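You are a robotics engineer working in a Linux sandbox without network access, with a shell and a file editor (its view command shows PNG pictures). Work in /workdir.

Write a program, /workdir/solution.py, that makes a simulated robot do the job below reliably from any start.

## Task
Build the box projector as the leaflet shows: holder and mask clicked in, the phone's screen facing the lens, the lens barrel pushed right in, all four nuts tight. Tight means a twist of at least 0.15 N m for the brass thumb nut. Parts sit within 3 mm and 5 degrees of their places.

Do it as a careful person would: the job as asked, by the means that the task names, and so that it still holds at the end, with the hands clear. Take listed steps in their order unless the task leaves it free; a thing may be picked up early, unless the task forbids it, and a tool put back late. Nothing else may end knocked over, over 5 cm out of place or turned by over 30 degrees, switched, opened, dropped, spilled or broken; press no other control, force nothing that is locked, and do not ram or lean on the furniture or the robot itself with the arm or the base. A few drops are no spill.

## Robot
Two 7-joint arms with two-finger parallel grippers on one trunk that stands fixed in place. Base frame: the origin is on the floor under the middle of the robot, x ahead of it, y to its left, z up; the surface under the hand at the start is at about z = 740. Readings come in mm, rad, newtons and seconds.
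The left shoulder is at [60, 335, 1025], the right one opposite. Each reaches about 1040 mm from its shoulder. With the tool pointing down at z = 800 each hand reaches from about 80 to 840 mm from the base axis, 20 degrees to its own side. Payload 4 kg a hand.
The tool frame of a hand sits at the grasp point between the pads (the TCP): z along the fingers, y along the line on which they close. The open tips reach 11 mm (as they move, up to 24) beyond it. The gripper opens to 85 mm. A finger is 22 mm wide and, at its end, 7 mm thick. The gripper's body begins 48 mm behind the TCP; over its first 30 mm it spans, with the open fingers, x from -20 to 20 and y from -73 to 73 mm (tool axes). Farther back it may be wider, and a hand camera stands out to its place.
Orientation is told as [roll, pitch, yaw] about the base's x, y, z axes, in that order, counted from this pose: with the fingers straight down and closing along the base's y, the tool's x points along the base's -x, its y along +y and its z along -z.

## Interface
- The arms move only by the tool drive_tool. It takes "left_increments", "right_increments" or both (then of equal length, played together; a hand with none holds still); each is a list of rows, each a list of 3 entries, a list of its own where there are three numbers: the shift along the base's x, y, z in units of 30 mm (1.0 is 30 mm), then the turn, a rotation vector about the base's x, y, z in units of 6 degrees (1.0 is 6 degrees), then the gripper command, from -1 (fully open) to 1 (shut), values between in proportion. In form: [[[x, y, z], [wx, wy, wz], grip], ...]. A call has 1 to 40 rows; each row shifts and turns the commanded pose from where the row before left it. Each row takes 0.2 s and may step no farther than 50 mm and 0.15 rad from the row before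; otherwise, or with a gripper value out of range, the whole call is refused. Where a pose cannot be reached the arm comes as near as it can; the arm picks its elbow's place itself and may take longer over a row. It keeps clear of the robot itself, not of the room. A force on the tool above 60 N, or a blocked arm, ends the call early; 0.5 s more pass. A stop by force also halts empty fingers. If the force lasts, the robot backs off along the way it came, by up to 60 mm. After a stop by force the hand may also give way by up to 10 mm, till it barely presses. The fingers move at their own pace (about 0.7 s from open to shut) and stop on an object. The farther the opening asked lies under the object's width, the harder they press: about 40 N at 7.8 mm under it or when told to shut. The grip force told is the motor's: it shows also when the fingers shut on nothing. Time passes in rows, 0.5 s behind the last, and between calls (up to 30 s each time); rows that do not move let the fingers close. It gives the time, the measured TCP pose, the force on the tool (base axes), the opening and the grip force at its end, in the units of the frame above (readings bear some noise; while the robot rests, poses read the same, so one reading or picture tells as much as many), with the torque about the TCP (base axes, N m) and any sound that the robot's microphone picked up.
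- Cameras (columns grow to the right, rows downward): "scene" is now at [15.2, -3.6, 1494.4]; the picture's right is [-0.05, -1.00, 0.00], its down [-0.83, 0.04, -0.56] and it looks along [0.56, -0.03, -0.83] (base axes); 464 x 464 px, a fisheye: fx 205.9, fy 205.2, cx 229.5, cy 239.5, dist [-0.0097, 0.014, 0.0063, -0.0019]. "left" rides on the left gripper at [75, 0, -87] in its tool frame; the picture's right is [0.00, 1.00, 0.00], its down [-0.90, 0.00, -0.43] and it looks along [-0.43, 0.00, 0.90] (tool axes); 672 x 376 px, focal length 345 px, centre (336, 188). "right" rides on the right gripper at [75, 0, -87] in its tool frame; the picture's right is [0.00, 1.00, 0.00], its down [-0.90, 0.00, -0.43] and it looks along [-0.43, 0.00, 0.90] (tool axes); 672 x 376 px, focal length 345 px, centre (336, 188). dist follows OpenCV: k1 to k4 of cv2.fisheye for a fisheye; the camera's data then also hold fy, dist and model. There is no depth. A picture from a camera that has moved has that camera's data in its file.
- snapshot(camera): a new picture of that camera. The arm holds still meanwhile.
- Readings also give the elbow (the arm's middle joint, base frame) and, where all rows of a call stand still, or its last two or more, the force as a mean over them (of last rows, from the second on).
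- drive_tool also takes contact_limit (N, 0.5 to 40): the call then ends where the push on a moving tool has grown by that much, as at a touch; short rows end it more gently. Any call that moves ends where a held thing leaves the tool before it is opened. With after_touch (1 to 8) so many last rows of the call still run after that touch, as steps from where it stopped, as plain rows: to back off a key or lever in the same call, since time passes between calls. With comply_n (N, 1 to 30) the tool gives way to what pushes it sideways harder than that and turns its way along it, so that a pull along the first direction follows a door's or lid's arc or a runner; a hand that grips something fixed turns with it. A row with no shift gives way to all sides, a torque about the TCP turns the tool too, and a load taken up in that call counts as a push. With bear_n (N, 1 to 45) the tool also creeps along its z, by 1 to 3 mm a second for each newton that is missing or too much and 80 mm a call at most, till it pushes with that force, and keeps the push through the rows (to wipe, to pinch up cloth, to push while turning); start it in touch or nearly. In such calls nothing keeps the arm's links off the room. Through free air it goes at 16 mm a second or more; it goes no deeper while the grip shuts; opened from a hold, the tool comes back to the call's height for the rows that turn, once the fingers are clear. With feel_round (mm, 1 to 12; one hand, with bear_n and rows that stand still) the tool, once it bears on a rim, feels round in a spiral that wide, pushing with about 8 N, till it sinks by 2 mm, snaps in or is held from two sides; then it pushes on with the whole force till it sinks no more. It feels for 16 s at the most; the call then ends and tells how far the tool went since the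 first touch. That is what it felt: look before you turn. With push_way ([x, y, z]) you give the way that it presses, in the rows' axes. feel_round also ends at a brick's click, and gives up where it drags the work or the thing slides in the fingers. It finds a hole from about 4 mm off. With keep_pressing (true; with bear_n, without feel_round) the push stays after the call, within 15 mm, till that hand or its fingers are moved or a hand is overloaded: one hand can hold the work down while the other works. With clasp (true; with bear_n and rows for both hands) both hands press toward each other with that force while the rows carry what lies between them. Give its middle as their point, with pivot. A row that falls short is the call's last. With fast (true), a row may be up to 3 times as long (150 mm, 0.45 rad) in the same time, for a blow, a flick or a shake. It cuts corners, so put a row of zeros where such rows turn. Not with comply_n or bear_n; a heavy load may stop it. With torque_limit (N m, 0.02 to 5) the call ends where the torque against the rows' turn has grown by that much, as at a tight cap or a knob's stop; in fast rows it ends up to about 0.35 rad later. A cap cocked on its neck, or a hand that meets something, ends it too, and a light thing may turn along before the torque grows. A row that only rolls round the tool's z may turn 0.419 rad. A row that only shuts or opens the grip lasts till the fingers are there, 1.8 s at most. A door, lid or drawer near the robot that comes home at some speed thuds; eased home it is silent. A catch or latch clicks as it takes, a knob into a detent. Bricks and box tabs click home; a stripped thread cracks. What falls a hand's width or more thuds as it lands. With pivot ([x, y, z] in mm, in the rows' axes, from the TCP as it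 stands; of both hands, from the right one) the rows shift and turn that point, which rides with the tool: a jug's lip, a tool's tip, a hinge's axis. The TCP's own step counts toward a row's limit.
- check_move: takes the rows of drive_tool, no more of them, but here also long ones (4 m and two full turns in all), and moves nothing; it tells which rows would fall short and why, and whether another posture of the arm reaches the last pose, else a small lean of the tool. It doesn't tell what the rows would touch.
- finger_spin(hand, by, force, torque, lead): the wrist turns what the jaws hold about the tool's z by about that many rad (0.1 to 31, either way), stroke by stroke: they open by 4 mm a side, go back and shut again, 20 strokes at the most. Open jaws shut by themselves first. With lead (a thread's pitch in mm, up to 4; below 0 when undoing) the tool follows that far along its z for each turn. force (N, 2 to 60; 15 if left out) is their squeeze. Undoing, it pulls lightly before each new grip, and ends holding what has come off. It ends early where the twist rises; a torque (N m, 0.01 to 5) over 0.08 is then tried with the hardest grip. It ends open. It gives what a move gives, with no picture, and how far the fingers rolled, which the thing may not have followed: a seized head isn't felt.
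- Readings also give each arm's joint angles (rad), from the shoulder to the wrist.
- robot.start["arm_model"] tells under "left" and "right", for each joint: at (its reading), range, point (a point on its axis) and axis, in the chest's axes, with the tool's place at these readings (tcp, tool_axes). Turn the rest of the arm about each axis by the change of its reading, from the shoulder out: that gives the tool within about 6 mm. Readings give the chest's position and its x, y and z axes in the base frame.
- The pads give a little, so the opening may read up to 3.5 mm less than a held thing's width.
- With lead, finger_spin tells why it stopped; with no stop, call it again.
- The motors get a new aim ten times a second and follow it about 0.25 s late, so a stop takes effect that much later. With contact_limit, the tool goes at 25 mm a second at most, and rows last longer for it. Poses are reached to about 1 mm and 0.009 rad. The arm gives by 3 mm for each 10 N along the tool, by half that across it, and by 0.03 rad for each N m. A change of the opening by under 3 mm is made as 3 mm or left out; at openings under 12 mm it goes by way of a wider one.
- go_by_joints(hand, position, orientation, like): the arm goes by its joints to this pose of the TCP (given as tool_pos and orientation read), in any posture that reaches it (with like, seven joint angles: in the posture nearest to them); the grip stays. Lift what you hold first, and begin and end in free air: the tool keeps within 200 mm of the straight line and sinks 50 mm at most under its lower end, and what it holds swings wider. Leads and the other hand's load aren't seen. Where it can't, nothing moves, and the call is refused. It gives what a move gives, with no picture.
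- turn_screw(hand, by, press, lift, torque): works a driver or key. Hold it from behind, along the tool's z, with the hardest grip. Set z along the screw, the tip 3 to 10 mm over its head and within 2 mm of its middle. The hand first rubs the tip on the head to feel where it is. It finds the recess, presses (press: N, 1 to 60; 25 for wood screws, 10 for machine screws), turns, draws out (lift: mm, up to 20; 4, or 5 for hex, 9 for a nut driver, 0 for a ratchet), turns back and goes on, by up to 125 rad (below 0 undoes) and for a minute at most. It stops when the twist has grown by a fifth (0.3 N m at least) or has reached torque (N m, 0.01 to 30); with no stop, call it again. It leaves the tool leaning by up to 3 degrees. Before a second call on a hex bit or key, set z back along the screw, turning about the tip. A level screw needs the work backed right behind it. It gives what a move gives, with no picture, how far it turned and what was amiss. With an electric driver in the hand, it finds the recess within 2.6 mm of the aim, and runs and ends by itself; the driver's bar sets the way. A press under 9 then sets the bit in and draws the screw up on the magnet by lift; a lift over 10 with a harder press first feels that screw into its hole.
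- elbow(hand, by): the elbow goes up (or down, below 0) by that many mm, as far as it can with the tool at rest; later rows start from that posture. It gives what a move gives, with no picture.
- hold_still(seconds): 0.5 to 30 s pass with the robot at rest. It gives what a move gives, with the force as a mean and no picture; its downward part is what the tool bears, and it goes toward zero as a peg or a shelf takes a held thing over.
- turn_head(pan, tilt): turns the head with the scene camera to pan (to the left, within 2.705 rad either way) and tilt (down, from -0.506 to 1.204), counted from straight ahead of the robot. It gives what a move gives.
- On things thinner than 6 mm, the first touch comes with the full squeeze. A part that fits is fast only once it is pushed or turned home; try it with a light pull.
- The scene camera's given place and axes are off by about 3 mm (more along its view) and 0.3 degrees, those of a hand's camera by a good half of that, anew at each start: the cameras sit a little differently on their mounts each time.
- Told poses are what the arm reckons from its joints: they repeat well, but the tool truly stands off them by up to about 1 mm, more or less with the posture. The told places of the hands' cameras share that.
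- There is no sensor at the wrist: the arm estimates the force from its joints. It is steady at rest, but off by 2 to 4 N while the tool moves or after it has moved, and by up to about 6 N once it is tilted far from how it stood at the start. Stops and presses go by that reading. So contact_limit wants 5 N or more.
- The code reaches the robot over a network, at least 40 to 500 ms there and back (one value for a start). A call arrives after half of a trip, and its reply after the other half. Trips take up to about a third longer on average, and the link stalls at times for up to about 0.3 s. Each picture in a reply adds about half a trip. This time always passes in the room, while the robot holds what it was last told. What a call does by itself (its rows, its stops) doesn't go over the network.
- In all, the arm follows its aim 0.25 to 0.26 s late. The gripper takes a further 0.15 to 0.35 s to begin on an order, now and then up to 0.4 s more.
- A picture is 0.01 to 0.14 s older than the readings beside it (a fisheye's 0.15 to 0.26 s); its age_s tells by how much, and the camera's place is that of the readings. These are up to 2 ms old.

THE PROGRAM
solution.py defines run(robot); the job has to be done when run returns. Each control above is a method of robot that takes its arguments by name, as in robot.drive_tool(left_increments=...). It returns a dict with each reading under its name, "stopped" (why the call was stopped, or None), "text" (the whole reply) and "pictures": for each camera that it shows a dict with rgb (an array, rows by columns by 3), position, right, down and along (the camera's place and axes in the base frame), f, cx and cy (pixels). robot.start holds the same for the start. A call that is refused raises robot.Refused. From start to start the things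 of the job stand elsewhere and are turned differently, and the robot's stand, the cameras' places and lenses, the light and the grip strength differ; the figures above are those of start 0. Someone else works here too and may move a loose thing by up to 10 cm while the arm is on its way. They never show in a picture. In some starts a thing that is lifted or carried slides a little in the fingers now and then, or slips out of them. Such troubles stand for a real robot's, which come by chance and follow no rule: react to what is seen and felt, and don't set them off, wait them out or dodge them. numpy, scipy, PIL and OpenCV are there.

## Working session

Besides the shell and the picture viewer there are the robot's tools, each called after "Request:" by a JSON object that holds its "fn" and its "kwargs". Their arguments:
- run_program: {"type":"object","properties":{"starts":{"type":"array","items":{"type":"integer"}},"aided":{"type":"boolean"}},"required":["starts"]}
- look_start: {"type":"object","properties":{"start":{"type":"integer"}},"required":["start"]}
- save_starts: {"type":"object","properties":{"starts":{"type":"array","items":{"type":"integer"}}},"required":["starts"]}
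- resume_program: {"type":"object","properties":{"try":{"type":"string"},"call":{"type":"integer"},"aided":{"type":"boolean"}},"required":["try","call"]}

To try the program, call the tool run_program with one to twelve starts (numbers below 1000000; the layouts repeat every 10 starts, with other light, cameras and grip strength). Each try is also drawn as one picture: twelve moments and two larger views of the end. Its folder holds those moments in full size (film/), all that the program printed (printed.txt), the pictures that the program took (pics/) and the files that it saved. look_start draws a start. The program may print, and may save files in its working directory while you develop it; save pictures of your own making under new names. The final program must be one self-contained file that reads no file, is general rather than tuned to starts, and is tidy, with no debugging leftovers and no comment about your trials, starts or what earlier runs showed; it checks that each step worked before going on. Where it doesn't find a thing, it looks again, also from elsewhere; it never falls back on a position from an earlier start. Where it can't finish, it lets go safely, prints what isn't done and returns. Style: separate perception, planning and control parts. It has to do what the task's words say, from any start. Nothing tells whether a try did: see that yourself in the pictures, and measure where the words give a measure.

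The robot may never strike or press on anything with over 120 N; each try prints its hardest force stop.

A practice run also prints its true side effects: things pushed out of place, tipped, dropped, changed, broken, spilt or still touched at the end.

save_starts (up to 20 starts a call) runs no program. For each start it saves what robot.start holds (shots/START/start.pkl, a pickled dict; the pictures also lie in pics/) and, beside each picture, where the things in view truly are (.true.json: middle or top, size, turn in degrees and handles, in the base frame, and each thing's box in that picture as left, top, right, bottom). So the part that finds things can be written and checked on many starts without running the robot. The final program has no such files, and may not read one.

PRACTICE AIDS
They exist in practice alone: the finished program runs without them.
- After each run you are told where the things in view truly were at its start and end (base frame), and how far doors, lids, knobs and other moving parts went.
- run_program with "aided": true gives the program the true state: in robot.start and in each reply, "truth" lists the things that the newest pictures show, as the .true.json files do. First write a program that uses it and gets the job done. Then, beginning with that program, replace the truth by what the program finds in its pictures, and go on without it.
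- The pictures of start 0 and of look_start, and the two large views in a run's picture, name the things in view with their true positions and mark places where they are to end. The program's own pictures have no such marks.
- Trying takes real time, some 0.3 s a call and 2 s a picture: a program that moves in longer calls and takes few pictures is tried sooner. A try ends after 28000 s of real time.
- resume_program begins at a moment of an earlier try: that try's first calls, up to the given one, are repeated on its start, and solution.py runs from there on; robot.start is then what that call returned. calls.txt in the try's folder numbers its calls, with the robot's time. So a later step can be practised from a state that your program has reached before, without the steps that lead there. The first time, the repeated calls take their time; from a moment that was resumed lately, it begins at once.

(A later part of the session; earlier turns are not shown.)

```bash
cd /workdir; dev/lg 014 101 70 135 | grep -v 'anchor\|rack\|detected [npl]\|look' | sed 's/ T \[[^]]*\]//' | cut -c1-230 | head -40; echo; dev/lg 014 108 70 100 | grep -v 'anchor\|rack\|detected [npl]\|look' | sed 's/ T \[[^]]*\]//' | cut -c1-230 | head -32; grep -n -i "refus" runs/014_start108/calls.txt | head -3 | cut -c1-400
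```

```text
[70 217] . drive l {'contact_limit': 10} [756.5, 162.1, 860.1] F [-1.3, 0.5, 0.2] o 50.4 q [0.26 1.24 -0.19 0.33 0.31 1.57 -1.5] 
[72 219] approach holder [-0.32 -0.84 0.24 -0.09 -0.07 0.09] q 0.95 208 TRUE-fit [0.2 0.6 -1.2] yaw -23.0 tilt 0
[73 222] . drive l {'contact_limit': 10} [758.1, 168.3, 818.5] F [0.0, 0.8, 0.7] o 50.4 q [0.25 1.25 -0.18 0.43 0.3 1.46 -1.51] 
[75 224] approach holder [-0.3 -0.76 0.34 -0.14 -0.07 0.08] q 0.94 423 TRUE-fit [0.2 0.5 -1.3] yaw -23.0 tilt 0
[76 227] . drive l {'contact_limit': 8.0} [759.5, 172.1, 790.9] F [-1.6, 2.0, 1.8] o 50.4 q [0.24 1.28 -0.18 0.46 0.3 1.4 -1.52] 
[77 229] . drive l [759.3, 171.7, 790.8] F [-1.7, 1.9, 2.4] o 26.0 q [0.24 1.28 -0.18 0.46 0.3 1.4 -1.52] 
[78 231] . drive l {'contact_limit': 20} [759.1, 171.9, 815.2] F [-1.6, 1.2, -1.6] o 26.0 q [0.24 1.26 -0.18 0.43 0.3 1.45 -1.51] 
[79 233] . drive l [717.5, 182.2, 901.6] F [-1.8, 0.4, -0.8] o 0.0 q [0.23 1.02 -0.18 0.68 0.28 1.45 -1.53] ['stopped in row 5 (left hand): the held thing left the tool; the commanded pose is now the measured one']
[79 233] TROUBLE the arm did not get there
[81 236] . drive l [717.8, 181.9, 902.1] F [-1.0, 0.5, 0.0] o 50.4 q [0.23 1.02 -0.18 0.67 0.28 1.45 -1.53] 
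[82 238] . drive l [717.9, 181.9, 902.1] F [-0.9, 0.4, -0.1] o 85.2 q [0.23 1.02 -0.18 0.67 0.28 1.45 -1.53] 
[83 242] . go_by l dq 0.03 [571.5, 287.2, 1001.3] F [-1.5, 2.0, -1.0] o 85.2 q [-0.33 0.31 -0.57 1.79 0.39 0.68 -0.43] 
[86 247] . go_by l dq 0.02 [571.6, 106.7, 1001.0] F [0.2, 0.1, -1.4] o 85.2 q [0.12 0.45 -0.59 1.61 0.66 0.88 -0.98] 
[89 251] . go_by l dq 0.04 [670.7, 106.9, 1000.7] F [-0.6, 1.2, 0.2] o 85.2 q [0.13 0.65 -0.56 1.28 0.65 0.98 -0.81] 
[92 256] . go_by l dq 0.02 [671.9, 287.1, 1001.4] F [1.2, 1.6, 0.7] o 85.2 q [-0.29 0.55 -0.62 1.46 0.52 0.83 -0.46] 
[95 267] . go_by l dq 0.05 [607.3, 196.4, 963.9] F [0.0, 2.4, 1.1] o 85.2 q [-0.26 1.01 -1.35 1.15 0.98 1.61 2.31] 
[97 269] detected holder [-30.96 116.13 -1.01] [-1. -0. -0.01] q 0.53 1173
[97 269] TROUBLE no way to bring a holder to its place
[98 301] . drive l [607.3, 196.5, 963.9] F [0.4, 2.3, 1.2] o 85.2 q [-0.26 1.01 -1.35 1.15 0.98 1.61 2.31] 
[99 312] . go_by l dq 0.05 [534.9, 379.6, 973.5] F [1.8, 2.0, -0.1] o 85.2 q [-0.85 0.59 -0.55 1.61 -0.41 1.09 -1.3] 
[100 317] . go_by r dq 0.02 [682.8, 5.8, 998.8] F [-2.7, 0.8, -1.7] o 85.2 q [0.36 0.82 -0.58 0.98 0.76 1.17 -0.92] 
[103 322] . go_by r dq 0.03 [683.2, -193.8, 998.8] F [-1.9, 2.4, -0.8] o 85.2 q [-0.06 0.61 -0.57 1.37 0.61 0.89 -0.66] 
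[106 327] . go_by r dq 0.03 [482.6, -194.1, 999.0] F [0.3, 1.6, -0.2] o 85.2 q [-0.38 0.24 -0.97 1.97 0.64 0.75 -0.95] 
[109 333] . go_by r dq 0.05 [452.2, 4.6, 999.8] F [-0.3, 1.4, -0.3] o 85.2 q [0.28 0.52 -0.95 1.66 0.91 1.13 -1.51] 
[112 336] . drive r [452.1, 4.7, 999.5] F [-0.2, 1.4, -0.4] o 85.2 q [0.28 0.52 -0.95 1.66 0.91 1.13 -1.51] 
[113 342] . go_by r dq 0.03 [536.2, -69.4, 971.5] F [-0.6, 1.6, 4.6] o 85.2 q [-0.21 0.5 -0.57 1.78 -0.52 0.61 -1.76] 
[114 345] . go_by l dq 0.01 [671.4, 274.6, 1001.0] F [-0.3, 1.7, -0.1] o 85.2 q [-0.25 0.55 -0.59 1.47 0.52 0.82 -0.48] 
[117 350] . go_by l dq 0.01 [641.6, 415.4, 1001.1] F [0.2, 1.4, 1.0] o 85.2 q [-0.79 0.62 -1.01 1.54 0.7 0.87 -0.36] 
[120 355] . go_by l dq 0.01 [672.2, 555.5, 1001.6] F [-0.1, -0.1, -0.9] o 85.2 q [-0.92 0.79 -1. 1.26 0.66 0.99 -0.02] 
[123 360] . go_by l dq 0.04 [452.3, 576.1, 1001.4] F [-0.2, 1.4, 0.1] o 85.2 q [-1.68 0.56 -1.37 1.85 0.51 0.79 0.16] 
[126 366] . go_by l dq 0.02 [412.2, 425.9, 1001.4] F [0.1, 1.6, -0.1] o 85.2 q [-1.03 -0.06 -0.58 2.17 -0.36 0.66 0.7] 
[129 372] . go_by l dq 0.10 [452.2, 275.6, 1001.0] F [-0.8, 1.6, 0.9] o 85.2 q [-0.7 0.03 -0.9 2.1 0.18 0.6 -0.33] 
[131 374] detected holder [-31.13 114.95 -4.13] [0.22 -0.01 -0.98] q 0.50 631
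[131 374] TROUBLE no way to bring a holder to its place
[132 406] . drive l [452.1, 275.9, 1001.0] F [-0.8, 1.4, 0.9] o 85.2 q [-0.7 0.03 -0.9 2.1 0.18 0.6 -0.33] 
[133 410] . go_by l dq 0.01 [535.7, 379.7, 973.9] F [2.6, 1.6, 0.7] o 85.2 q [-0.89 0.61 -0.61 1.61 -0.38 1.08 -1.33] 
[134 415] . go_by r dq 0.01 [682.7, 5.4, 999.2] F [-2.5, 0.4, 0.1] o 85.2 q [0.35 0.82 -0.59 0.98 0.76 1.17 -0.93] 

[70 193] . go_by l dq 0.05 [775.6, 301.4, 903.0] F [-0.4, 0.0, -0.7] o 33.3 q [-0.21 1.1 -0.56 0.6 0.25 1.36 -1.75] 
[71 196] . drive l {'contact_limit': 10} [795.6, 299.3, 848.6] F [-1.8, -0.8, 0.7] o 33.3 q [-0.18 1.21 -0.53 0.53 0.25 1.32 -1.72] 
[73 198] approach holder [-0.74 -1.19 0.05 -0.04 0.22 -0.] q 0.89 192 TRUE-fit [1. 1. -0.2] yaw -169.0 tilt 90
[74 200] . drive l {'contact_limit': 10} [799.5, 290.0, 807.6] F [0.0, -1.3, 0.7] o 33.3 q [-0.17 1.26 -0.55 0.55 0.29 1.26 -1.73] 
[76 202] approach holder [-0.49 -1.26 -0.2 -0.06 0.25 0.02] q 0.88 380 TRUE-fit [0.7 1.1 0.1] yaw -169.0 tilt 90
[77 204] . drive l {'contact_limit': 8.0} [803.2, 282.9, 781.7] F [-0.3, -0.9, 0.1] o 33.3 q [-0.15 1.31 -0.54 0.53 0.29 1.23 -1.74] 
[78 205] . drive l [803.6, 283.1, 781.7] F [-0.3, -0.9, -0.5] o 23.1 q [-0.15 1.31 -0.54 0.53 0.29 1.24 -1.74] 
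[79 206] . drive l {'contact_limit': 20} [803.3, 283.5, 805.6] F [-0.8, -0.7, -1.3] o 23.1 q [-0.15 1.28 -0.54 0.5 0.28 1.28 -1.74] 
[80 208] . drive l [783.5, 284.5, 908.6] F [-0.9, -0.2, -1.3] o 23.1 q [-0.15 1.13 -0.53 0.51 0.24 1.42 -1.77] 
[81 214] . go_by l dq 0.02 [620.3, 230.6, 955.8] F [-1.6, -0.2, -2.1] o 23.1 q [-0.56 0.97 -0.74 1.18 -0.25 1.27 0.17] 
[82 221] . go_by l dq 0.03 [441.5, 173.7, 940.5] F [-0.9, -0.9, -1.5] o 23.1 q [-0.99 1.14 -1.02 1.97 -0.53 0.8 2.22] 
[83 226] . drive l {'contact_limit': 10} [441.1, 173.1, 815.4] F [-0.7, -1.2, -1.7] o 22.8 q [-0.94 1.41 -0.87 1.91 -0.42 0.7 2.38] 
[84 229] . drive l {'contact_limit': 6} [441.4, 173.6, 805.9] F [-0.1, -0.4, -0.1] o 22.8 q [-0.93 1.44 -0.86 1.9 -0.41 0.7 2.39] ['stopped in row 9 (left hand): the force on the tool changed ']
[85 230] . drive l [441.4, 173.5, 805.9] F [-0.4, -0.4, -0.6] o 38.8 q [-0.93 1.44 -0.86 1.9 -0.41 0.7 2.39] 
[86 232] . drive l [441.1, 242.0, 823.7] F [-1.7, -2.9, -0.6] o 38.8 q [-1.04 1.36 -0.83 1.82 -0.35 0.9 2.34] 
[86 232] CARRY holder right [0.92 -164.43 27.22] -> [-62. 0. 7.3]
[87 235] . drive l [441.3, 310.4, 891.6] F [-0.9, -1.3, -1.2] o 38.8 q [-1.13 1.21 -0.84 1.74 -0.36 1.15 2.26] 
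[88 237] . drive l [440.6, 310.1, 892.0] F [-0.9, -1.3, -1.2] o 85.3 q [-1.14 1.21 -0.84 1.74 -0.36 1.15 2.26] 
[89 248] . go_by l dq 0.06 [535.5, 379.5, 973.3] F [-0.9, -1.2, -1.6] o 85.3 q [-0.85 0.59 -0.54 1.61 -0.42 1.09 -1.29] 
[90 249] . drive r [535.5, -69.4, 973.6] F [-0.9, 0.8, -0.2] o 50.3 q [-0.21 0.49 -0.57 1.78 -0.51 0.61 -1.77] 
[91 253] . go_by r dq 0.04 [357.6, -50.1, 936.5] F [0.9, -1.0, 1.2] o 50.3 q [0.48 0.54 -0.55 1.62 0.37 1.28 -1.98] 
[92 257] . go_by r dq 0.03 [362.4, 154.7, 895.8] F [-2.2, -3.0, 2.7] o 50.3 q [1.15 0.92 -0.57 1.7 1.55 1.48 -2.51] 
[93 260] . drive r {'contact_limit': 10} [362.4, 154.3, 819.2] F [-3.1, -2.8, 1.6] o 50.3 q [1.18 1.07 -0.52 1.69 1.63 1.46 -2.65] 
[95 262] approach holder [0.67 0.34 -0.65 0.06 0. 1.] q 0.89 207 TRUE-fit [-0.5 -0.9 -0.3] yaw -89.0 tilt 90
[96 264] . drive r {'contact_limit': 10} [399.7, 152.2, 797.4] F [-3.0, -3.1, 2.9] o 50.0 q [1.12 1.11 -0.48 1.69 1.72 1.39 -2.65] 
[98 266] approach holder [0.76 0.07 -0.95 0.12 -0.02 0.95] q 0.89 414 TRUE-fit [-0.6 -0.7 -0.] yaw -89.0 tilt 90
[99 268] . drive r {'contact_limit': 8.0} [423.2, 152.9, 782.7] F [-3.1, -3.2, 3.5] o 50.0 q [1.09 1.14 -0.45 1.67 1.76 1.36 -2.66] 
[100 270] . drive r [422.9, 153.3, 782.8] F [-2.9, -2.9, 2.7] o 25.8 q [1.09 1.14 -0.45 1.67 1.76 1.36 -2.66] 
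```

```bash
cd /workdir; ls; ls dev; wc -l dev/s*.py dev/*.py | tail -40; ps aux | head -30; nproc; free -m
```

```text
dev
pics
runs
shots
solution.py
start0
build.py
common.py
devlog.py
e1.py
e2.py
e3.py
e4.py
e5.py
found0.pkl
found1.pkl
found2.pkl
found3.pkl
found4.pkl
found5.pkl
found6.pkl
found7.pkl
found8.pkl
found9.pkl
lg
lib0.py
lib1.py
me.pkl
mock.py
s1_geometry.py
s2_kit.py
s3_perception.py
s4_planning.py
s5_control.py
s6_job.py
t2.py
t3.py
t_ba.py
t_base.py
t_col.py
t_det.py
t_det2.py
t_np.py
t_plan.py
t_x.py
v.py
x1.py
x2.py
x3.py
x_common.py
x_state.py
   255 dev/s1_geometry.py
   238 dev/s2_kit.py
   380 dev/s3_perception.py
   306 dev/s4_planning.py
   135 dev/s5_control.py
   461 dev/s6_job.py
    10 dev/build.py
    53 dev/common.py
    38 dev/devlog.py
     8 dev/e1.py
    43 dev/e2.py
    23 dev/e3.py
    18 dev/e4.py
    36 dev/e5.py
    41 dev/lib0.py
    62 dev/lib1.py
    69 dev/mock.py
   255 dev/s1_geometry.py
   238 dev/s2_kit.py
   380 dev/s3_perception.py
   306 dev/s4_planning.py
   135 dev/s5_control.py
   461 dev/s6_job.py
    11 dev/t2.py
    17 dev/t3.py
    38 dev/t_ba.py
    32 dev/t_base.py
    39 dev/t_col.py
    35 dev/t_det.py
    16 dev/t_det2.py
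    18 dev/t_np.py
    28 dev/t_plan.py
     8 dev/t_x.py
    22 dev/v.py
    24 dev/x1.py
    31 dev/x2.py
    35 dev/x3.py
    99 dev/x_common.py
     8 dev/x_state.py
  4412 total
USER       PID %CPU %MEM    VSZ   RSS TTY      STAT START   TIME COMMAND
root         1  0.2  0.2  62180 11432 ?        S<Ll 03:43   0:25 /process_api --firecracker-init --addr 0.0.0.0:2024 --max-ws-buffer-size 32768 --block-local-connections --log-vsock-port 5002 --control-vsock-port 5001 --listen-vsock-port 2024 --tcp-readiness-only --auth-required
root         2  0.0  0.0      0     0 ?        S    03:43   0:00 [kthreadd]
root         3  0.0  0.0      0     0 ?        S    03:43   0:00 [pool_workqueue_release]
root         4  0.0  0.0      0     0 ?        I<   03:43   0:00 [kworker/R-rcu_gp]
root         5  0.0  0.0      0     0 ?        I<   03:43   0:00 [kworker/R-sync_wq]
root         6  0.0  0.0      0     0 ?        I<   03:43   0:00 [kworker/R-kvfree_rcu_reclaim]
root         7  0.0  0.0      0     0 ?        I<   03:43   0:00 [kworker/R-slub_flushwq]
root         8  0.0  0.0      0     0 ?        I<   03:43   0:00 [kworker/R-netns]
root        10  0.0  0.0      0     0 ?        I<   03:43   0:00 [kworker/0:0H-kblockd]
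root        13  0.0  0.0      0     0 ?        I<   03:43   0:00 [kworker/R-mm_percpu_wq]
root        14  0.0  0.0      0     0 ?        S    03:43   0:00 [ksoftirqd/0]
root        15  0.0  0.0      0     0 ?        I    03:43   0:00 [rcu_preempt]
root        16  0.0  0.0      0     0 ?        S    03:43   0:00 [rcu_exp_par_gp_kthread_worker/0]
root        17  0.0  0.0      0     0 ?        S    03:43   0:00 [rcu_exp_gp_kthread_worker]
root        18  0.0  0.0      0     0 ?        S    03:43   0:00 [migration/0]
root        19  0.0  0.0      0     0 ?        I<   03:43   0:00 [kworker/R-vmap_drain]
root        20  0.0  0.0      0     0 ?        I<   03:43   0:00 [kworker/R-vmap_drain_helpers]
root        21  0.0  0.0      0     0 ?        S    03:43   0:00 [cpuhp/0]
root        22  0.0  0.0      0     0 ?        S    03:43   0:00 [cpuhp/1]
root        23  0.0  0.0      0     0 ?        S    03:43   0:00 [migration/1]
root        24  0.0  0.0      0     0 ?        S    03:43   0:00 [ksoftirqd/1]
root        26  0.0  0.0      0     0 ?        I<   03:43   0:00 [kworker/1:0H-kblockd]
root        27  0.0  0.0      0     0 ?        S    03:43   0:00 [kdevtmpfs]
root        28  0.0  0.0      0     0 ?        I<   03:43   0:00 [kworker/R-inet_frag_wq]
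root        29  0.0  0.0      0     0 ?        I    03:43   0:00 [rcu_tasks_kthread]
root        30  0.0  0.0      0     0 ?        I    03:43   0:00 [rcu_tasks_rude_kthread]
root        31  0.0  0.0      0     0 ?        I<   03:43   0:00 [kworker/R-cgroup_pidlist_destroy]
root        32  0.0  0.0      0     0 ?        S    03:43   0:00 [kauditd]
root        33  0.0  0.0      0     0 ?        S<   03:43   0:00 [pr/ttyS0]
2
               total        used        free      shared  buff/cache   available
Mem:            3984         342        3109          13         761        3642
Swap:              0           0           0
```

```bash
cd /workdir/dev; cat s1_geometry.py s2_kit.py
```

```text
"""Builds the box projector with two arms. Lengths are mm, poses are 4 x 4 matrices."""
import dataclasses
import functools
import itertools
import math
import re
from dataclasses import dataclass, field

import cv2
import numpy as np
from scipy import ndimage
from scipy.spatial.transform import Rotation

# ======================================================================================
# Geometry
# ======================================================================================

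X, Y, Z = np.eye(3)
TOOL_DOWN = np.diag([-1.0, 1.0, -1.0])


class Trouble(Exception):
    """A step did not work."""


def unit(v):
    return v / np.maximum(np.linalg.norm(v, axis=-1, keepdims=True), 1e-9)


def turn(axis, degrees):
    return Rotation.from_rotvec(np.asarray(axis, float) * math.radians(degrees)).as_matrix()


def pose_of(place=(0, 0, 0), axes=None):
    pose = np.eye(4)
    pose[:3, 3] = place
    if axes is not None:
        pose[:3, :3] = axes
    return pose


def inverse(pose):
    return pose_of(-pose[:3, :3].T @ pose[:3, 3], pose[:3, :3].T)


def apply(pose, points):
    return np.asarray(points, float) @ pose[:3, :3].T + pose[:3, 3]


def shifted(pose, shift):
    return pose_of(pose[:3, 3] + shift, pose[:3, :3])


def turned(pose, rotation, about=None):
    """The pose turned in the room about a point (its own origin if none is given)."""
    about = pose[:3, 3] if about is None else about
    return pose_of(about + rotation @ (pose[:3, 3] - about), rotation @ pose[:3, :3])


def nudged(pose, change, axes=np.eye(3)):
    """The pose after a shift (mm) and a turn (degrees) that are given along the axes."""
    rotation = Rotation.from_rotvec(axes @ np.radians(change[3:])).as_matrix()
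    return pose_of(pose[:3, 3] + axes @ change[:3], rotation @ pose[:3, :3])


def difference(pose, start):
    """The shift (mm) and turn (degrees) that lead from start to pose."""
    rotation = Rotation.from_matrix(pose[:3, :3] @ start[:3, :3].T).as_rotvec()
    return np.r_[pose[:3, 3] - start[:3, 3], np.degrees(rotation)]


def apart(a, b):
    change = difference(a, b)
    return np.linalg.norm(change[:3]), np.linalg.norm(change[3:])


def between(start, end, step=10.0, angle=5.0):
    """Poses along the straight way from start (left out) to end."""
    change = difference(end, start)
    count = max(1, math.ceil(max(np.linalg.norm(change[:3]) / step, np.linalg.norm(change[3:]) / angle)))
    changes = np.arange(1, count + 1)[:, None] / count * change
    poses = np.tile(start, (count, 1, 1))
    poses[:, :3, 3] += changes[:, :3]
    poses[:, :3, :3] = Rotation.from_rotvec(np.radians(changes[:, 3:])).as_matrix() @ start[:3, :3]
    return list(poses)


def along(poses, step=10.0, angle=5.0):
    """Poses along the straight ways from one pose to the next."""
    return np.array([poses[0], *(p for a, b in zip(poses, poses[1:]) for p in between(a, b, step, angle))])


def tool_axes(yaw, tilt):
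    """Fingers down, then tilted about the closing line (camera upward) and turned about z."""
    return turn(Z, yaw) @ turn(Y, tilt) @ TOOL_DOWN


def box(x, y, z):
    """A box from three ranges; a single number stands for a width about zero."""
    return np.array([(-r / 2, r / 2) if np.isscalar(r) else sorted(r) for r in (x, y, z)], float).T


def outline(corners, step=2.5):
    """Points and directions along a closed line."""
    corners = np.asarray(corners, float)
    pieces = []
    for a, b in zip(corners, np.roll(corners, -1, axis=0)):
        count = max(1, round(np.linalg.norm(b - a) / step))
        share = (np.arange(count)[:, None] + 0.5) / count
        pieces.append(np.c_[a + share * (b - a), np.tile(unit(b - a), (count, 1))])
    return np.vstack(pieces)


def rectangle(x, y, z, step=2.5):
    (x0, y0, _), (x1, y1, _) = box(x, y, 0)
    return outline([(x0, y0, z), (x1, y0, z), (x1, y1, z), (x0, y1, z)], step)


def circle(centre, diameter, axis=2):
    count = int(np.clip(diameter * 1.5, 16, 64))
    angle = np.arange(count) * 2 * np.pi / count
    u, v = np.eye(3)[(axis + 1) % 3], np.eye(3)[(axis + 2) % 3]
    cos, sin = np.cos(angle)[:, None], np.sin(angle)[:, None]
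    return np.c_[centre + diameter / 2 * (cos * u + sin * v), cos * v - sin * u]


def sharp_edges(boxes, step=2.5):
    """Points and directions along those edges of the boxes that are edges of their union."""
    boxes = np.array(boxes)
    found = []
    for corners, w in itertools.product(boxes, range(3)):
        u, v = (w + 1) % 3, (w + 2) % 3
        length = corners[1, w] - corners[0, w]
        count = max(1, round(length / step))
        for i, j in itertools.product((0, 1), repeat=2):
            points = np.zeros((count, 3))
            points[:, w] = corners[0, w] + (np.arange(count) + 0.5) * length / count
            points[:, u], points[:, v] = corners[i, u], corners[j, v]
            filled = 0
            for du, dv in itertools.product((-0.05, 0.05), repeat=2):
                probe = (points + du * np.eye(3)[u] + dv * np.eye(3)[v])[:, None]
                filled += ((probe > boxes[:, 0]) & (probe < boxes[:, 1])).all(2).any(1)
            found.append(np.c_[points, np.tile(np.eye(3)[w], (count, 1))][filled == 1])
    return np.vstack(found)


def faces(boxes, step=7.0):
    """Points and outward normals on the faces of the boxes."""
    found = []
    for corners, w, side in itertools.product(boxes, range(3), (0, 1)):
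        counts = np.maximum(np.round((corners[1] - corners[0]) / step), 1).astype(int)
        counts[w] = 1
        shares = (np.indices(counts).reshape(3, -1).T + 0.5) / counts
        shares[:, w] = side
        found.append(np.c_[corners[0] + shares * (corners[1] - corners[0]), np.tile(np.eye(3)[w] * (2 * side - 1), (len(shares), 1))])
    return np.vstack(found)


def disc_boxes(diameter, height):
    """Boxes that fill most of a cylinder about z."""
    return [box(diameter * math.cos(a), diameter * math.sin(a), height) for a in np.radians([15, 35, 55, 75])]


def corners_of(boxes):
    picks = np.array(list(itertools.product((0, 1), repeat=3)))
    return np.asarray(boxes)[:, picks, np.arange(3)].reshape(-1, 3)


def parting(offsets, axes, halves, other_halves):
    """The gaps of pairs of boxes along the turned boxes' axes and across pairs of edges."""
    own = axes.transpose(0, 2, 1)
    crossed = np.cross(np.eye(3)[None, :, None], own[:, None]).reshape(-1, 9, 3)
    lines = np.concatenate([own, crossed], 1)
    length = np.linalg.norm(lines, axis=2)
    gap = (np.abs(lines @ offsets[..., None]) - np.abs(lines) @ other_halves[..., None]
           - np.abs(lines @ axes) @ halves[..., None])[..., 0]
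    return np.where(length > 0.01, gap / np.maximum(length, 0.01), -np.inf).max(1)


class Solid:
    """Boxes in a frame of their own."""

    def __init__(self, boxes, pose):
        self.boxes = np.array(boxes)
        self.pose = pose
        self.back = inverse(pose)
        self.centres = self.boxes.mean(1)
        self.halves = (self.boxes[:, 1] - self.boxes[:, 0]) / 2
        low, high = self.boxes[:, 0].min(0), self.boxes[:, 1].max(0)
        self.middle, self.extent = (low + high) / 2, (high - low) / 2

    def corners(self, pose=np.eye(4)):
        return apply(pose @ self.pose, corners_of(self.boxes))

    def gap(self, other, ways, enough=25.0):
        """The least gap to the other solid while this one is carried through the poses; below 0 in overlap."""
        local = other.back @ ways @ self.pose
        axes, places = local[:, :3, :3], local[:, :3, 3]
        rough = np.abs(axes @ self.middle + places - other.middle) - np.abs(axes) @ self.extent - other.extent
        near = rough.max(1) < enough
        if not near.any():
            return enough
        axes, places = axes[near], places[near]
        turned_over = axes.transpose(0, 2, 1)
        offsets = (self.centres @ turned_over + places[:, None])[:, :, None] - other.centres
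        gaps = (np.abs(offsets) - (self.halves @ np.abs(turned_over))[:, :, None] - other.halves).max(3)
        k, m, n = np.nonzero(gaps < enough)
        if len(k) == 0:
            return enough
        finer = parting(offsets[k, m, n], axes[k], self.halves[m], other.halves[n])
        return min(enough, np.maximum(gaps[k, m, n], finer).min())

    def hides(self, points, eye, slack=0.3):
        """Which of the points cannot be seen from the eye."""
        start = apply(self.back, points)
        ray = unit(apply(self.back, eye) - start)
        ray[np.abs(ray) < 1e-6] = 1e-6
        a = (self.boxes[:, 0] + slack - start[:, None]) / ray[:, None]
        b = (self.boxes[:, 1] - slack - start[:, None]) / ray[:, None]
        enter, leave = np.minimum(a, b).max(2), np.maximum(a, b).min(2)
        return ((enter < leave) & (leave > 0) & (enter < np.linalg.norm(eye - points, axis=1)[:, None])).any(1)


# The gripper, in the tool frame.

CAMERA_AT = np.array([75.0, 0.0, -87.0])
CAMERA_ALONG = np.array([-0.43, 0.0, 0.903])
FULL_OPENING = 85.0


def tip_reach(opening):
    """How far the tips stand beyond the TCP; they swing forward as they shut."""
    return math.sqrt(57.5 ** 2 - (opening / 2 - 5.7) ** 2) - 33.0


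@functools.cache
def finger_boxes(opening):
    tip, half = tip_reach(opening), opening / 2
    boxes = []
    for side in (-1, 1):
        for width, inner, outer, rear, front in ((22, 0, 7.5, 39, 0), (27, 1, 14, 48, 26), (27, 3, 22, 54, 33),
                                                 (27, 10, 32, 60, 41)):
            boxes.append(box(width, (side * (half + inner), side * (half + outer)), (tip - rear, tip - front)))
        for share in np.linspace(0, 1, 5):
            y, z = 13.2 + share * (half - 5.7), -77.5 + share * (tip + 33)
            boxes.append(box(39, (side * (y - 7), side * (y + 7)), (z - 7, z + 7)))
    return boxes


def hand_boxes(opening):
    knuckles = max(opening / 2 + 31, 62)
    return finger_boxes(opening) + [
        box(28, 2 * knuckles, (-92, tip_reach(opening) - 58)), box(44, 90, (-80, -62)),
        box(76, 60, (-150, -80)), box(60, 86, (-150, -80)), box(92, 70, (-340, -150)), box(70, 92, (-340, -150)),
        box((64, 100), 48, (-116, -80)), box((30, 70), 12, (-125, -100)), box((30, 74), 100, (-195, -148))]


# ======================================================================================
# The kit: its parts, and their places in the frame of the base plate
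# (origin in the middle of its top, x along the arrow, z up)
# ======================================================================================

class Shape:
    """Boxes for bulk, patches of colour, and edges to look for: point, direction, brighter side (0: either)."""

    def __init__(self, boxes, paint, edges=None, drums=()):
        self.boxes = np.array(boxes)
        self.corners = corners_of(boxes)
        self.paint = paint
        self.edges = edges if edges is not None else lit(sharp_edges(boxes))
        self.drums = drums

    def edges_from(self, eye):
        """The fixed edges and the flanks of the drums (axis, diameter, middle, length) as the eye sees them."""
        edges = [self.edges]
        for axis, diameter, middle, length in self.drums:
            line = np.eye(3)[axis]
            toward = (eye - middle) * (1 - line)
            cos = diameter / 2 / max(np.linalg.norm(toward), 1e-6)
            steps = np.linspace(-0.4, 0.4, max(5, int(length / 2.5)))[:, None] * length * line
            for side in (-1, 1) if cos < 0.9 else ():
                out = cos * unit(toward) + side * math.sqrt(1 - cos ** 2) * np.cross(line, unit(toward))
                edges.append(np.c_[middle + diameter / 2 * out + steps, np.tile([*line, 0], (len(steps), 1))])
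        return np.vstack(edges)


def lit(edges, inside=0):
    return np.c_[edges, np.full(len(edges), inside)]


def around(centre, width):
    return centre - width / 2, centre + width / 2


SIGNS = list(itertools.product((-1, 1), repeat=2))
RODS = [(98.0 * a, 70.0 * b) for a, b in SIGNS]
ROD_TOP, BOARD_TOP, TABLE_TOP = 87.0, -12.0, -21.0
ARROW = [(40, -4), (62, -4), (62, -11), (78, 0), (62, 11), (62, 4), (40, 4)]
BOARD = box(900, (-100, 200), (TABLE_TOP, BOARD_TOP))
HALF_TURNS = [np.eye(3), turn(X, 180), turn(Y, 180), turn(Z, 180)]
END_FOR_END = [np.eye(3), turn(Z, 180)]


def base_shape():
    holes = [rectangle(around(x, 20.8), around(y, 20.8), 0) for x, y in RODS]
    holes += [rectangle(around(-62, 12), around(y, 12), 0, 2) for y in (-36, 36)]
    holes += [rectangle(around(12, 5.3), 56, 0), outline([(x, y, 0) for x, y in ARROW])]
    rods = [box(around(x, 6), around(y, 6), (0, ROD_TOP)) for x, y in RODS]
    edges = np.vstack([lit(rectangle(228, 172, 0, 4), 1), lit(np.vstack(holes), -1)])
    return Shape([box(228, 172, (BOARD_TOP, 0)), *rods], {"red": faces([box((42, 70), 6, (-1, 0))])}, edges)


def holder_shape():
    boxes = [box(26, 96, (-7.5, -1.5))]
    for side in (-1, 1):
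        boxes += [box((side * 7.1, side * 13), 96, (-1.5, 15.5)), box(11.6, around(36 * side, 11.6), (-15.5, -7.5))]
    return Shape(boxes, {"teal": faces(boxes)})


def mask_shape():
    boxes = [box(5, 120, (-32, -18)), box(5, 120, (28, 40)), box(5, 55.6, (-40, -32))]
    boxes += [box(5, (side * 41, side * 60), (-18, 28)) for side in (-1, 1)]
    return Shape(boxes, {"grey": faces(boxes)})


def post_shape():
    corners = [box((a * 3.8, a * 10), (b * 3.8, b * 10), 80) for a, b in SIGNS]
    edges = sharp_edges([*corners, box(11, 11, 80)], 2.0)
    flared = (np.abs(edges[:, 2]) < 39) & (np.abs(edges[:, :2]).min(1) < 9)
    bore = [rectangle(6.8, 6.8, z, 2.0) for z in (-40, 40)]
    return Shape([box(20, 20, 80)], {"brown": faces([box(20, 20, 80)])}, lit(np.vstack([edges[~flared], *bore])))


def rounded(length, height, radius, x):
    """The outline of a plate across x with round corners."""
    arc = [(math.cos(a), math.sin(a)) for a in np.radians([0, 45, 90])]
    return outline([(x, a * (length / 2 - radius * (1 - c)), b * (height / 2 - radius * (1 - s)))
                    for a, b in ((1, 1), (-1, 1), (-1, -1), (1, -1)) for c, s in arc[::a * b]], 3.0)


def plate_faces(width, length, height):
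    patches = faces([box(width, length - 8, height - 8)])
    return patches[patches[:, 3] != 0]


def plate_shape(width, length, height, radius, paint, boxes=(), edges=()):
    cuts = [(0, 2 * radius), (0.6 * radius, 0.6 * radius), (2 * radius, 0)]
    return Shape([box(width, length - dy, height - dz) for dy, dz in cuts] + list(boxes), paint,
                 np.vstack([*(lit(rounded(length, height, radius, x)) for x in around(0, width)), *edges]),
                 [(0, 2 * radius, (0, a * (length / 2 - radius), b * (height / 2 - radius)), width) for a, b in SIGNS])


def panel_shape(length, colour, boxes=(), edges=()):
    return plate_shape(4, length, 76, 3, {colour: plate_faces(4, length, 76)}, boxes, edges)


def lens_panel_shape():
    rims = [lit(circle((x, 0, 0), 61, 0)) for x in (-7, 7)]
    return panel_shape(128, "red", [b[:, ::-1] for b in disc_boxes(61, 14)], rims)


def phone_shape():
    sides = plate_faces(8, 124, 58)
    paint = {"dark": sides[sides[:, 3] > 0], "pale": sides[sides[:, 3] < 0]}
    return plate_shape(8, 124, 58, 7, paint, edges=[lit(rounded(119.6, 53.6, 5, 4), -1)])


def barrel_shape():
    boxes = [b[:, ::-1] for b in disc_boxes(50, (-24, 10)) + disc_boxes(57, (10, 24))]
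    rims = [circle((-24, 0, 0), 50, 0), circle((10, 0, 0), 57, 0), circle((24, 0, 0), 57, 0)]
    return Shape(boxes, {"grey": faces(boxes)}, lit(np.vstack(rims)), [(0, 50, (-7, 0, 0), 34), (0, 57, (17, 0, 0), 14)])


def lid_shape():
    rim = rectangle(224, 168, -8, 4)
    rim = rim[(np.abs(rim[:, 0]) < 106) | (np.abs(rim[:, 1]) < 78)]
    holes = [circle((x, y, -8), 7.5) for x, y in RODS]
    handle = box(60, 18, (-8, 12))
    return Shape([box(224, 168, (-12, -8)), handle], {"red": faces([handle])},
                 np.vstack([lit(rim, 1), lit(np.vstack(holes), -1), lit(sharp_edges([handle], 3.0))]))


def nut_shape():
    rims = [circle((0, 0, z), diameter) for z, diameter in ((7, 24.3), (-4, 24.3), (7, 6.4), (-7, 6.4))]
    boxes = disc_boxes(24.6, (-4, 7)) + disc_boxes(16, 14)
    return Shape(boxes, {"brass": faces(boxes)}, lit(np.vstack(rims)), [(2, 24.6, (0, 0, 1.5), 11)])


@dataclass
class Grip:
    """The jaws close along an axis of the part, on a point; the tips reach one of the bites beyond it."""
    axis: int
    width: float
    point: tuple
    bites: tuple
    cost: float = 0.0


@dataclass(eq=False)
class Kind:
    """A sort of part. rests: how it may be set down between two grasps, the most useful way first."""
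    name: str
    shape: Shape
    symmetries: list
    grips: list
    count: int = 1
    racks: list = field(default_factory=list)
    rests: list = field(default_factory=list)

    def racked(self, pose):
        return any(apart(pose, rack)[0] < 6 and abs(pose[:3, 0] @ rack[:3, 0]) > 0.995 for rack in self.racks)


def plate_grips(width, height, bite, offsets):
    return [Grip(0, width, (0, side * y, height), (bite,), (y / 25) ** 2) for y in offsets for side in (-1, 1)[:1 + (y > 0)]]


def in_rack(x, y, z, yaw=-90):
    return pose_of((x, y, z), turn(Z, yaw))


def spins(axis, step, flips=(np.eye(3),)):
    return [turn(axis, angle) @ flip for flip in flips for angle in range(0, 360, step)]


BASE = base_shape()
HOLDER = Kind("holder", holder_shape(), END_FOR_END,
              plate_grips(26, 8, 7, (0, 14, 28)) + [Grip(2, 23, (0, y, 4), (8, 5), 1) for y in (0, -12, 12)],
              rests=[np.eye(3), turn(X, 90)])
PHONE = Kind("phone", phone_shape(), [np.eye(3)], plate_grips(8, 18, 9, (0, 15, 30, 45)), racks=[in_rack(105, 155, 17)])
MASK = Kind("mask", mask_shape(), END_FOR_END, plate_grips(5, 34, 9, (0, 15)), racks=[in_rack(365, -68, 29)])
POST = Kind("post", post_shape(), spins(Z, 90, HALF_TURNS[:2]),
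            [Grip(0, 20, (0, 0, z), bites, cost) for z, bites, cost in ((27, (10,), 0), (20, (7, 5), 0.5), (5, (7, 5), 1))],
            4, rests=[np.eye(3)])
BLUE = Kind("blue panel", panel_shape(184, "blue"), HALF_TURNS, plate_grips(4, 27, 10, (0, 20, 40)), 2,
            [in_rack(335, 132, 26), in_rack(335, 176, 26)])
RED = Kind("plain red panel", panel_shape(128, "red"), HALF_TURNS, plate_grips(4, 27, 10, (0, 15)), racks=[in_rack(365, 86, 26)])
LENS = Kind("lens panel", lens_panel_shape(), END_FOR_END, plate_grips(14, 27, 10, (0,)), racks=[in_rack(365, 15, 26)])
BARREL = Kind("lens barrel", barrel_shape(), spins(X, 30), [Grip(1, 57, (25, 0, 0), (7,))], racks=[in_rack(225, -49, 21)])
LID = Kind("lid", lid_shape(), END_FOR_END, [Grip(1, 18, (0, 0, 5), (7,))], rests=[np.eye(3)])
NUT = Kind("nut", nut_shape(), spins(Z, 15), [Grip(1, 24.5, (0, 0, 1), (4.5,)), Grip(1, 24.5, (0, 0, 1), (1,), 2)],
           4, rests=[np.eye(3)])
KINDS = [LID, HOLDER, PHONE, MASK, BLUE, LENS, RED, BARREL, NUT, POST]


@dataclass(eq=False)
class Seat:
    """A place for a part. It goes in against `way` over the last `depth` mm, and is pushed home with `force`;
    the last `thread` mm are screwed. tilt: how far the tool may lean meanwhile."""
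    kind: Kind
    pose: np.ndarray
    depth: float = 0.0
    force: float = 0.0
    way: np.ndarray = field(default_factory=Z.copy)
    tilt: float = 80.0
    clicks: bool = False
    thread: float = 0.0


def leaflet_steps():
    """The seats, in the leaflet's order."""
    corners = [(98, 70), (-98, 70), (98, -70), (-98, -70)]
    return [Seat(HOLDER, pose_of((-62, 0, 7.3)), 8, 24, tilt=31, clicks=True),
            Seat(PHONE, pose_of((-62, 0, 35.5)), 17, 10),
            Seat(MASK, pose_of((12, 0, 32)), 8, 24, tilt=31, clicks=True),
            *(Seat(POST, pose_of((x, y, 37)), 90, 10, tilt=31) for x, y in corners),
            *(Seat(BLUE, pose_of((0, y, 38), turn(Z, 90)), 77, 10) for y in (70, -70)),
            Seat(LENS, pose_of((98, 0, 38)), 77, 10),
            Seat(RED, pose_of((-98, 0, 38)), 77, 10),
            Seat(BARREL, pose_of((95, 0, 38)), 34, 7, X),
            Seat(LID, pose_of((0, 0, 89)), 10, 10, tilt=31),
            *(Seat(NUT, pose_of((x, y, 88)), 6, 6, tilt=1, thread=5) for x, y in corners)]


def fixtures():
    """The table, the parts board with its racks, the base plate and the leaflet."""
    racks = [box((-123, -27), around(150, 26), (BOARD_TOP, -3.5)), box(around(365, 100), around(-68, 22), (BOARD_TOP, -3.5)),
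             box(around(105, 136), around(155, 25), (BOARD_TOP, 7)), box(around(225, 44), around(-47, 42), (BOARD_TOP, 2))]
    racks += [box(around(-244 - 56 * k, 32), around(-60, 32), (BOARD_TOP, -4)) for k in range(4)]
    for x, y, half in ((335, 132, 87), (335, 176, 87), (365, 86, 59), (365, 15, 59)):
        racks += [box(around(x + side * half, 21), around(y, 21), (BOARD_TOP, 4)) for side in (-1, 1)]
    racks += [box((a * 90, a * 122), (b * 62, b * 94), (BOARD_TOP, -4)) for a, b in SIGNS]
    table = [box(3000, 3000, (TABLE_TOP - 100, TABLE_TOP)), BOARD]
    leaflet = Solid([box(424, (0, 30), (-8, 298))], pose_of((-8, 217, -11), turn(X, -29.5)))
    return [*(Solid(boxes, np.eye(4)) for boxes in (table, racks, BASE.boxes)), leaflet]


def floor_at(points):
    """The height of the table, the board or the base plate under the points."""
    def over(corners):
        return ((points[..., :2] > corners[0, :2]) & (points[..., :2] < corners[1, :2])).all(-1)

    return np.where(over(BASE.boxes[0]), 0.0, np.where(over(BOARD), BOARD_TOP, TABLE_TOP))
```

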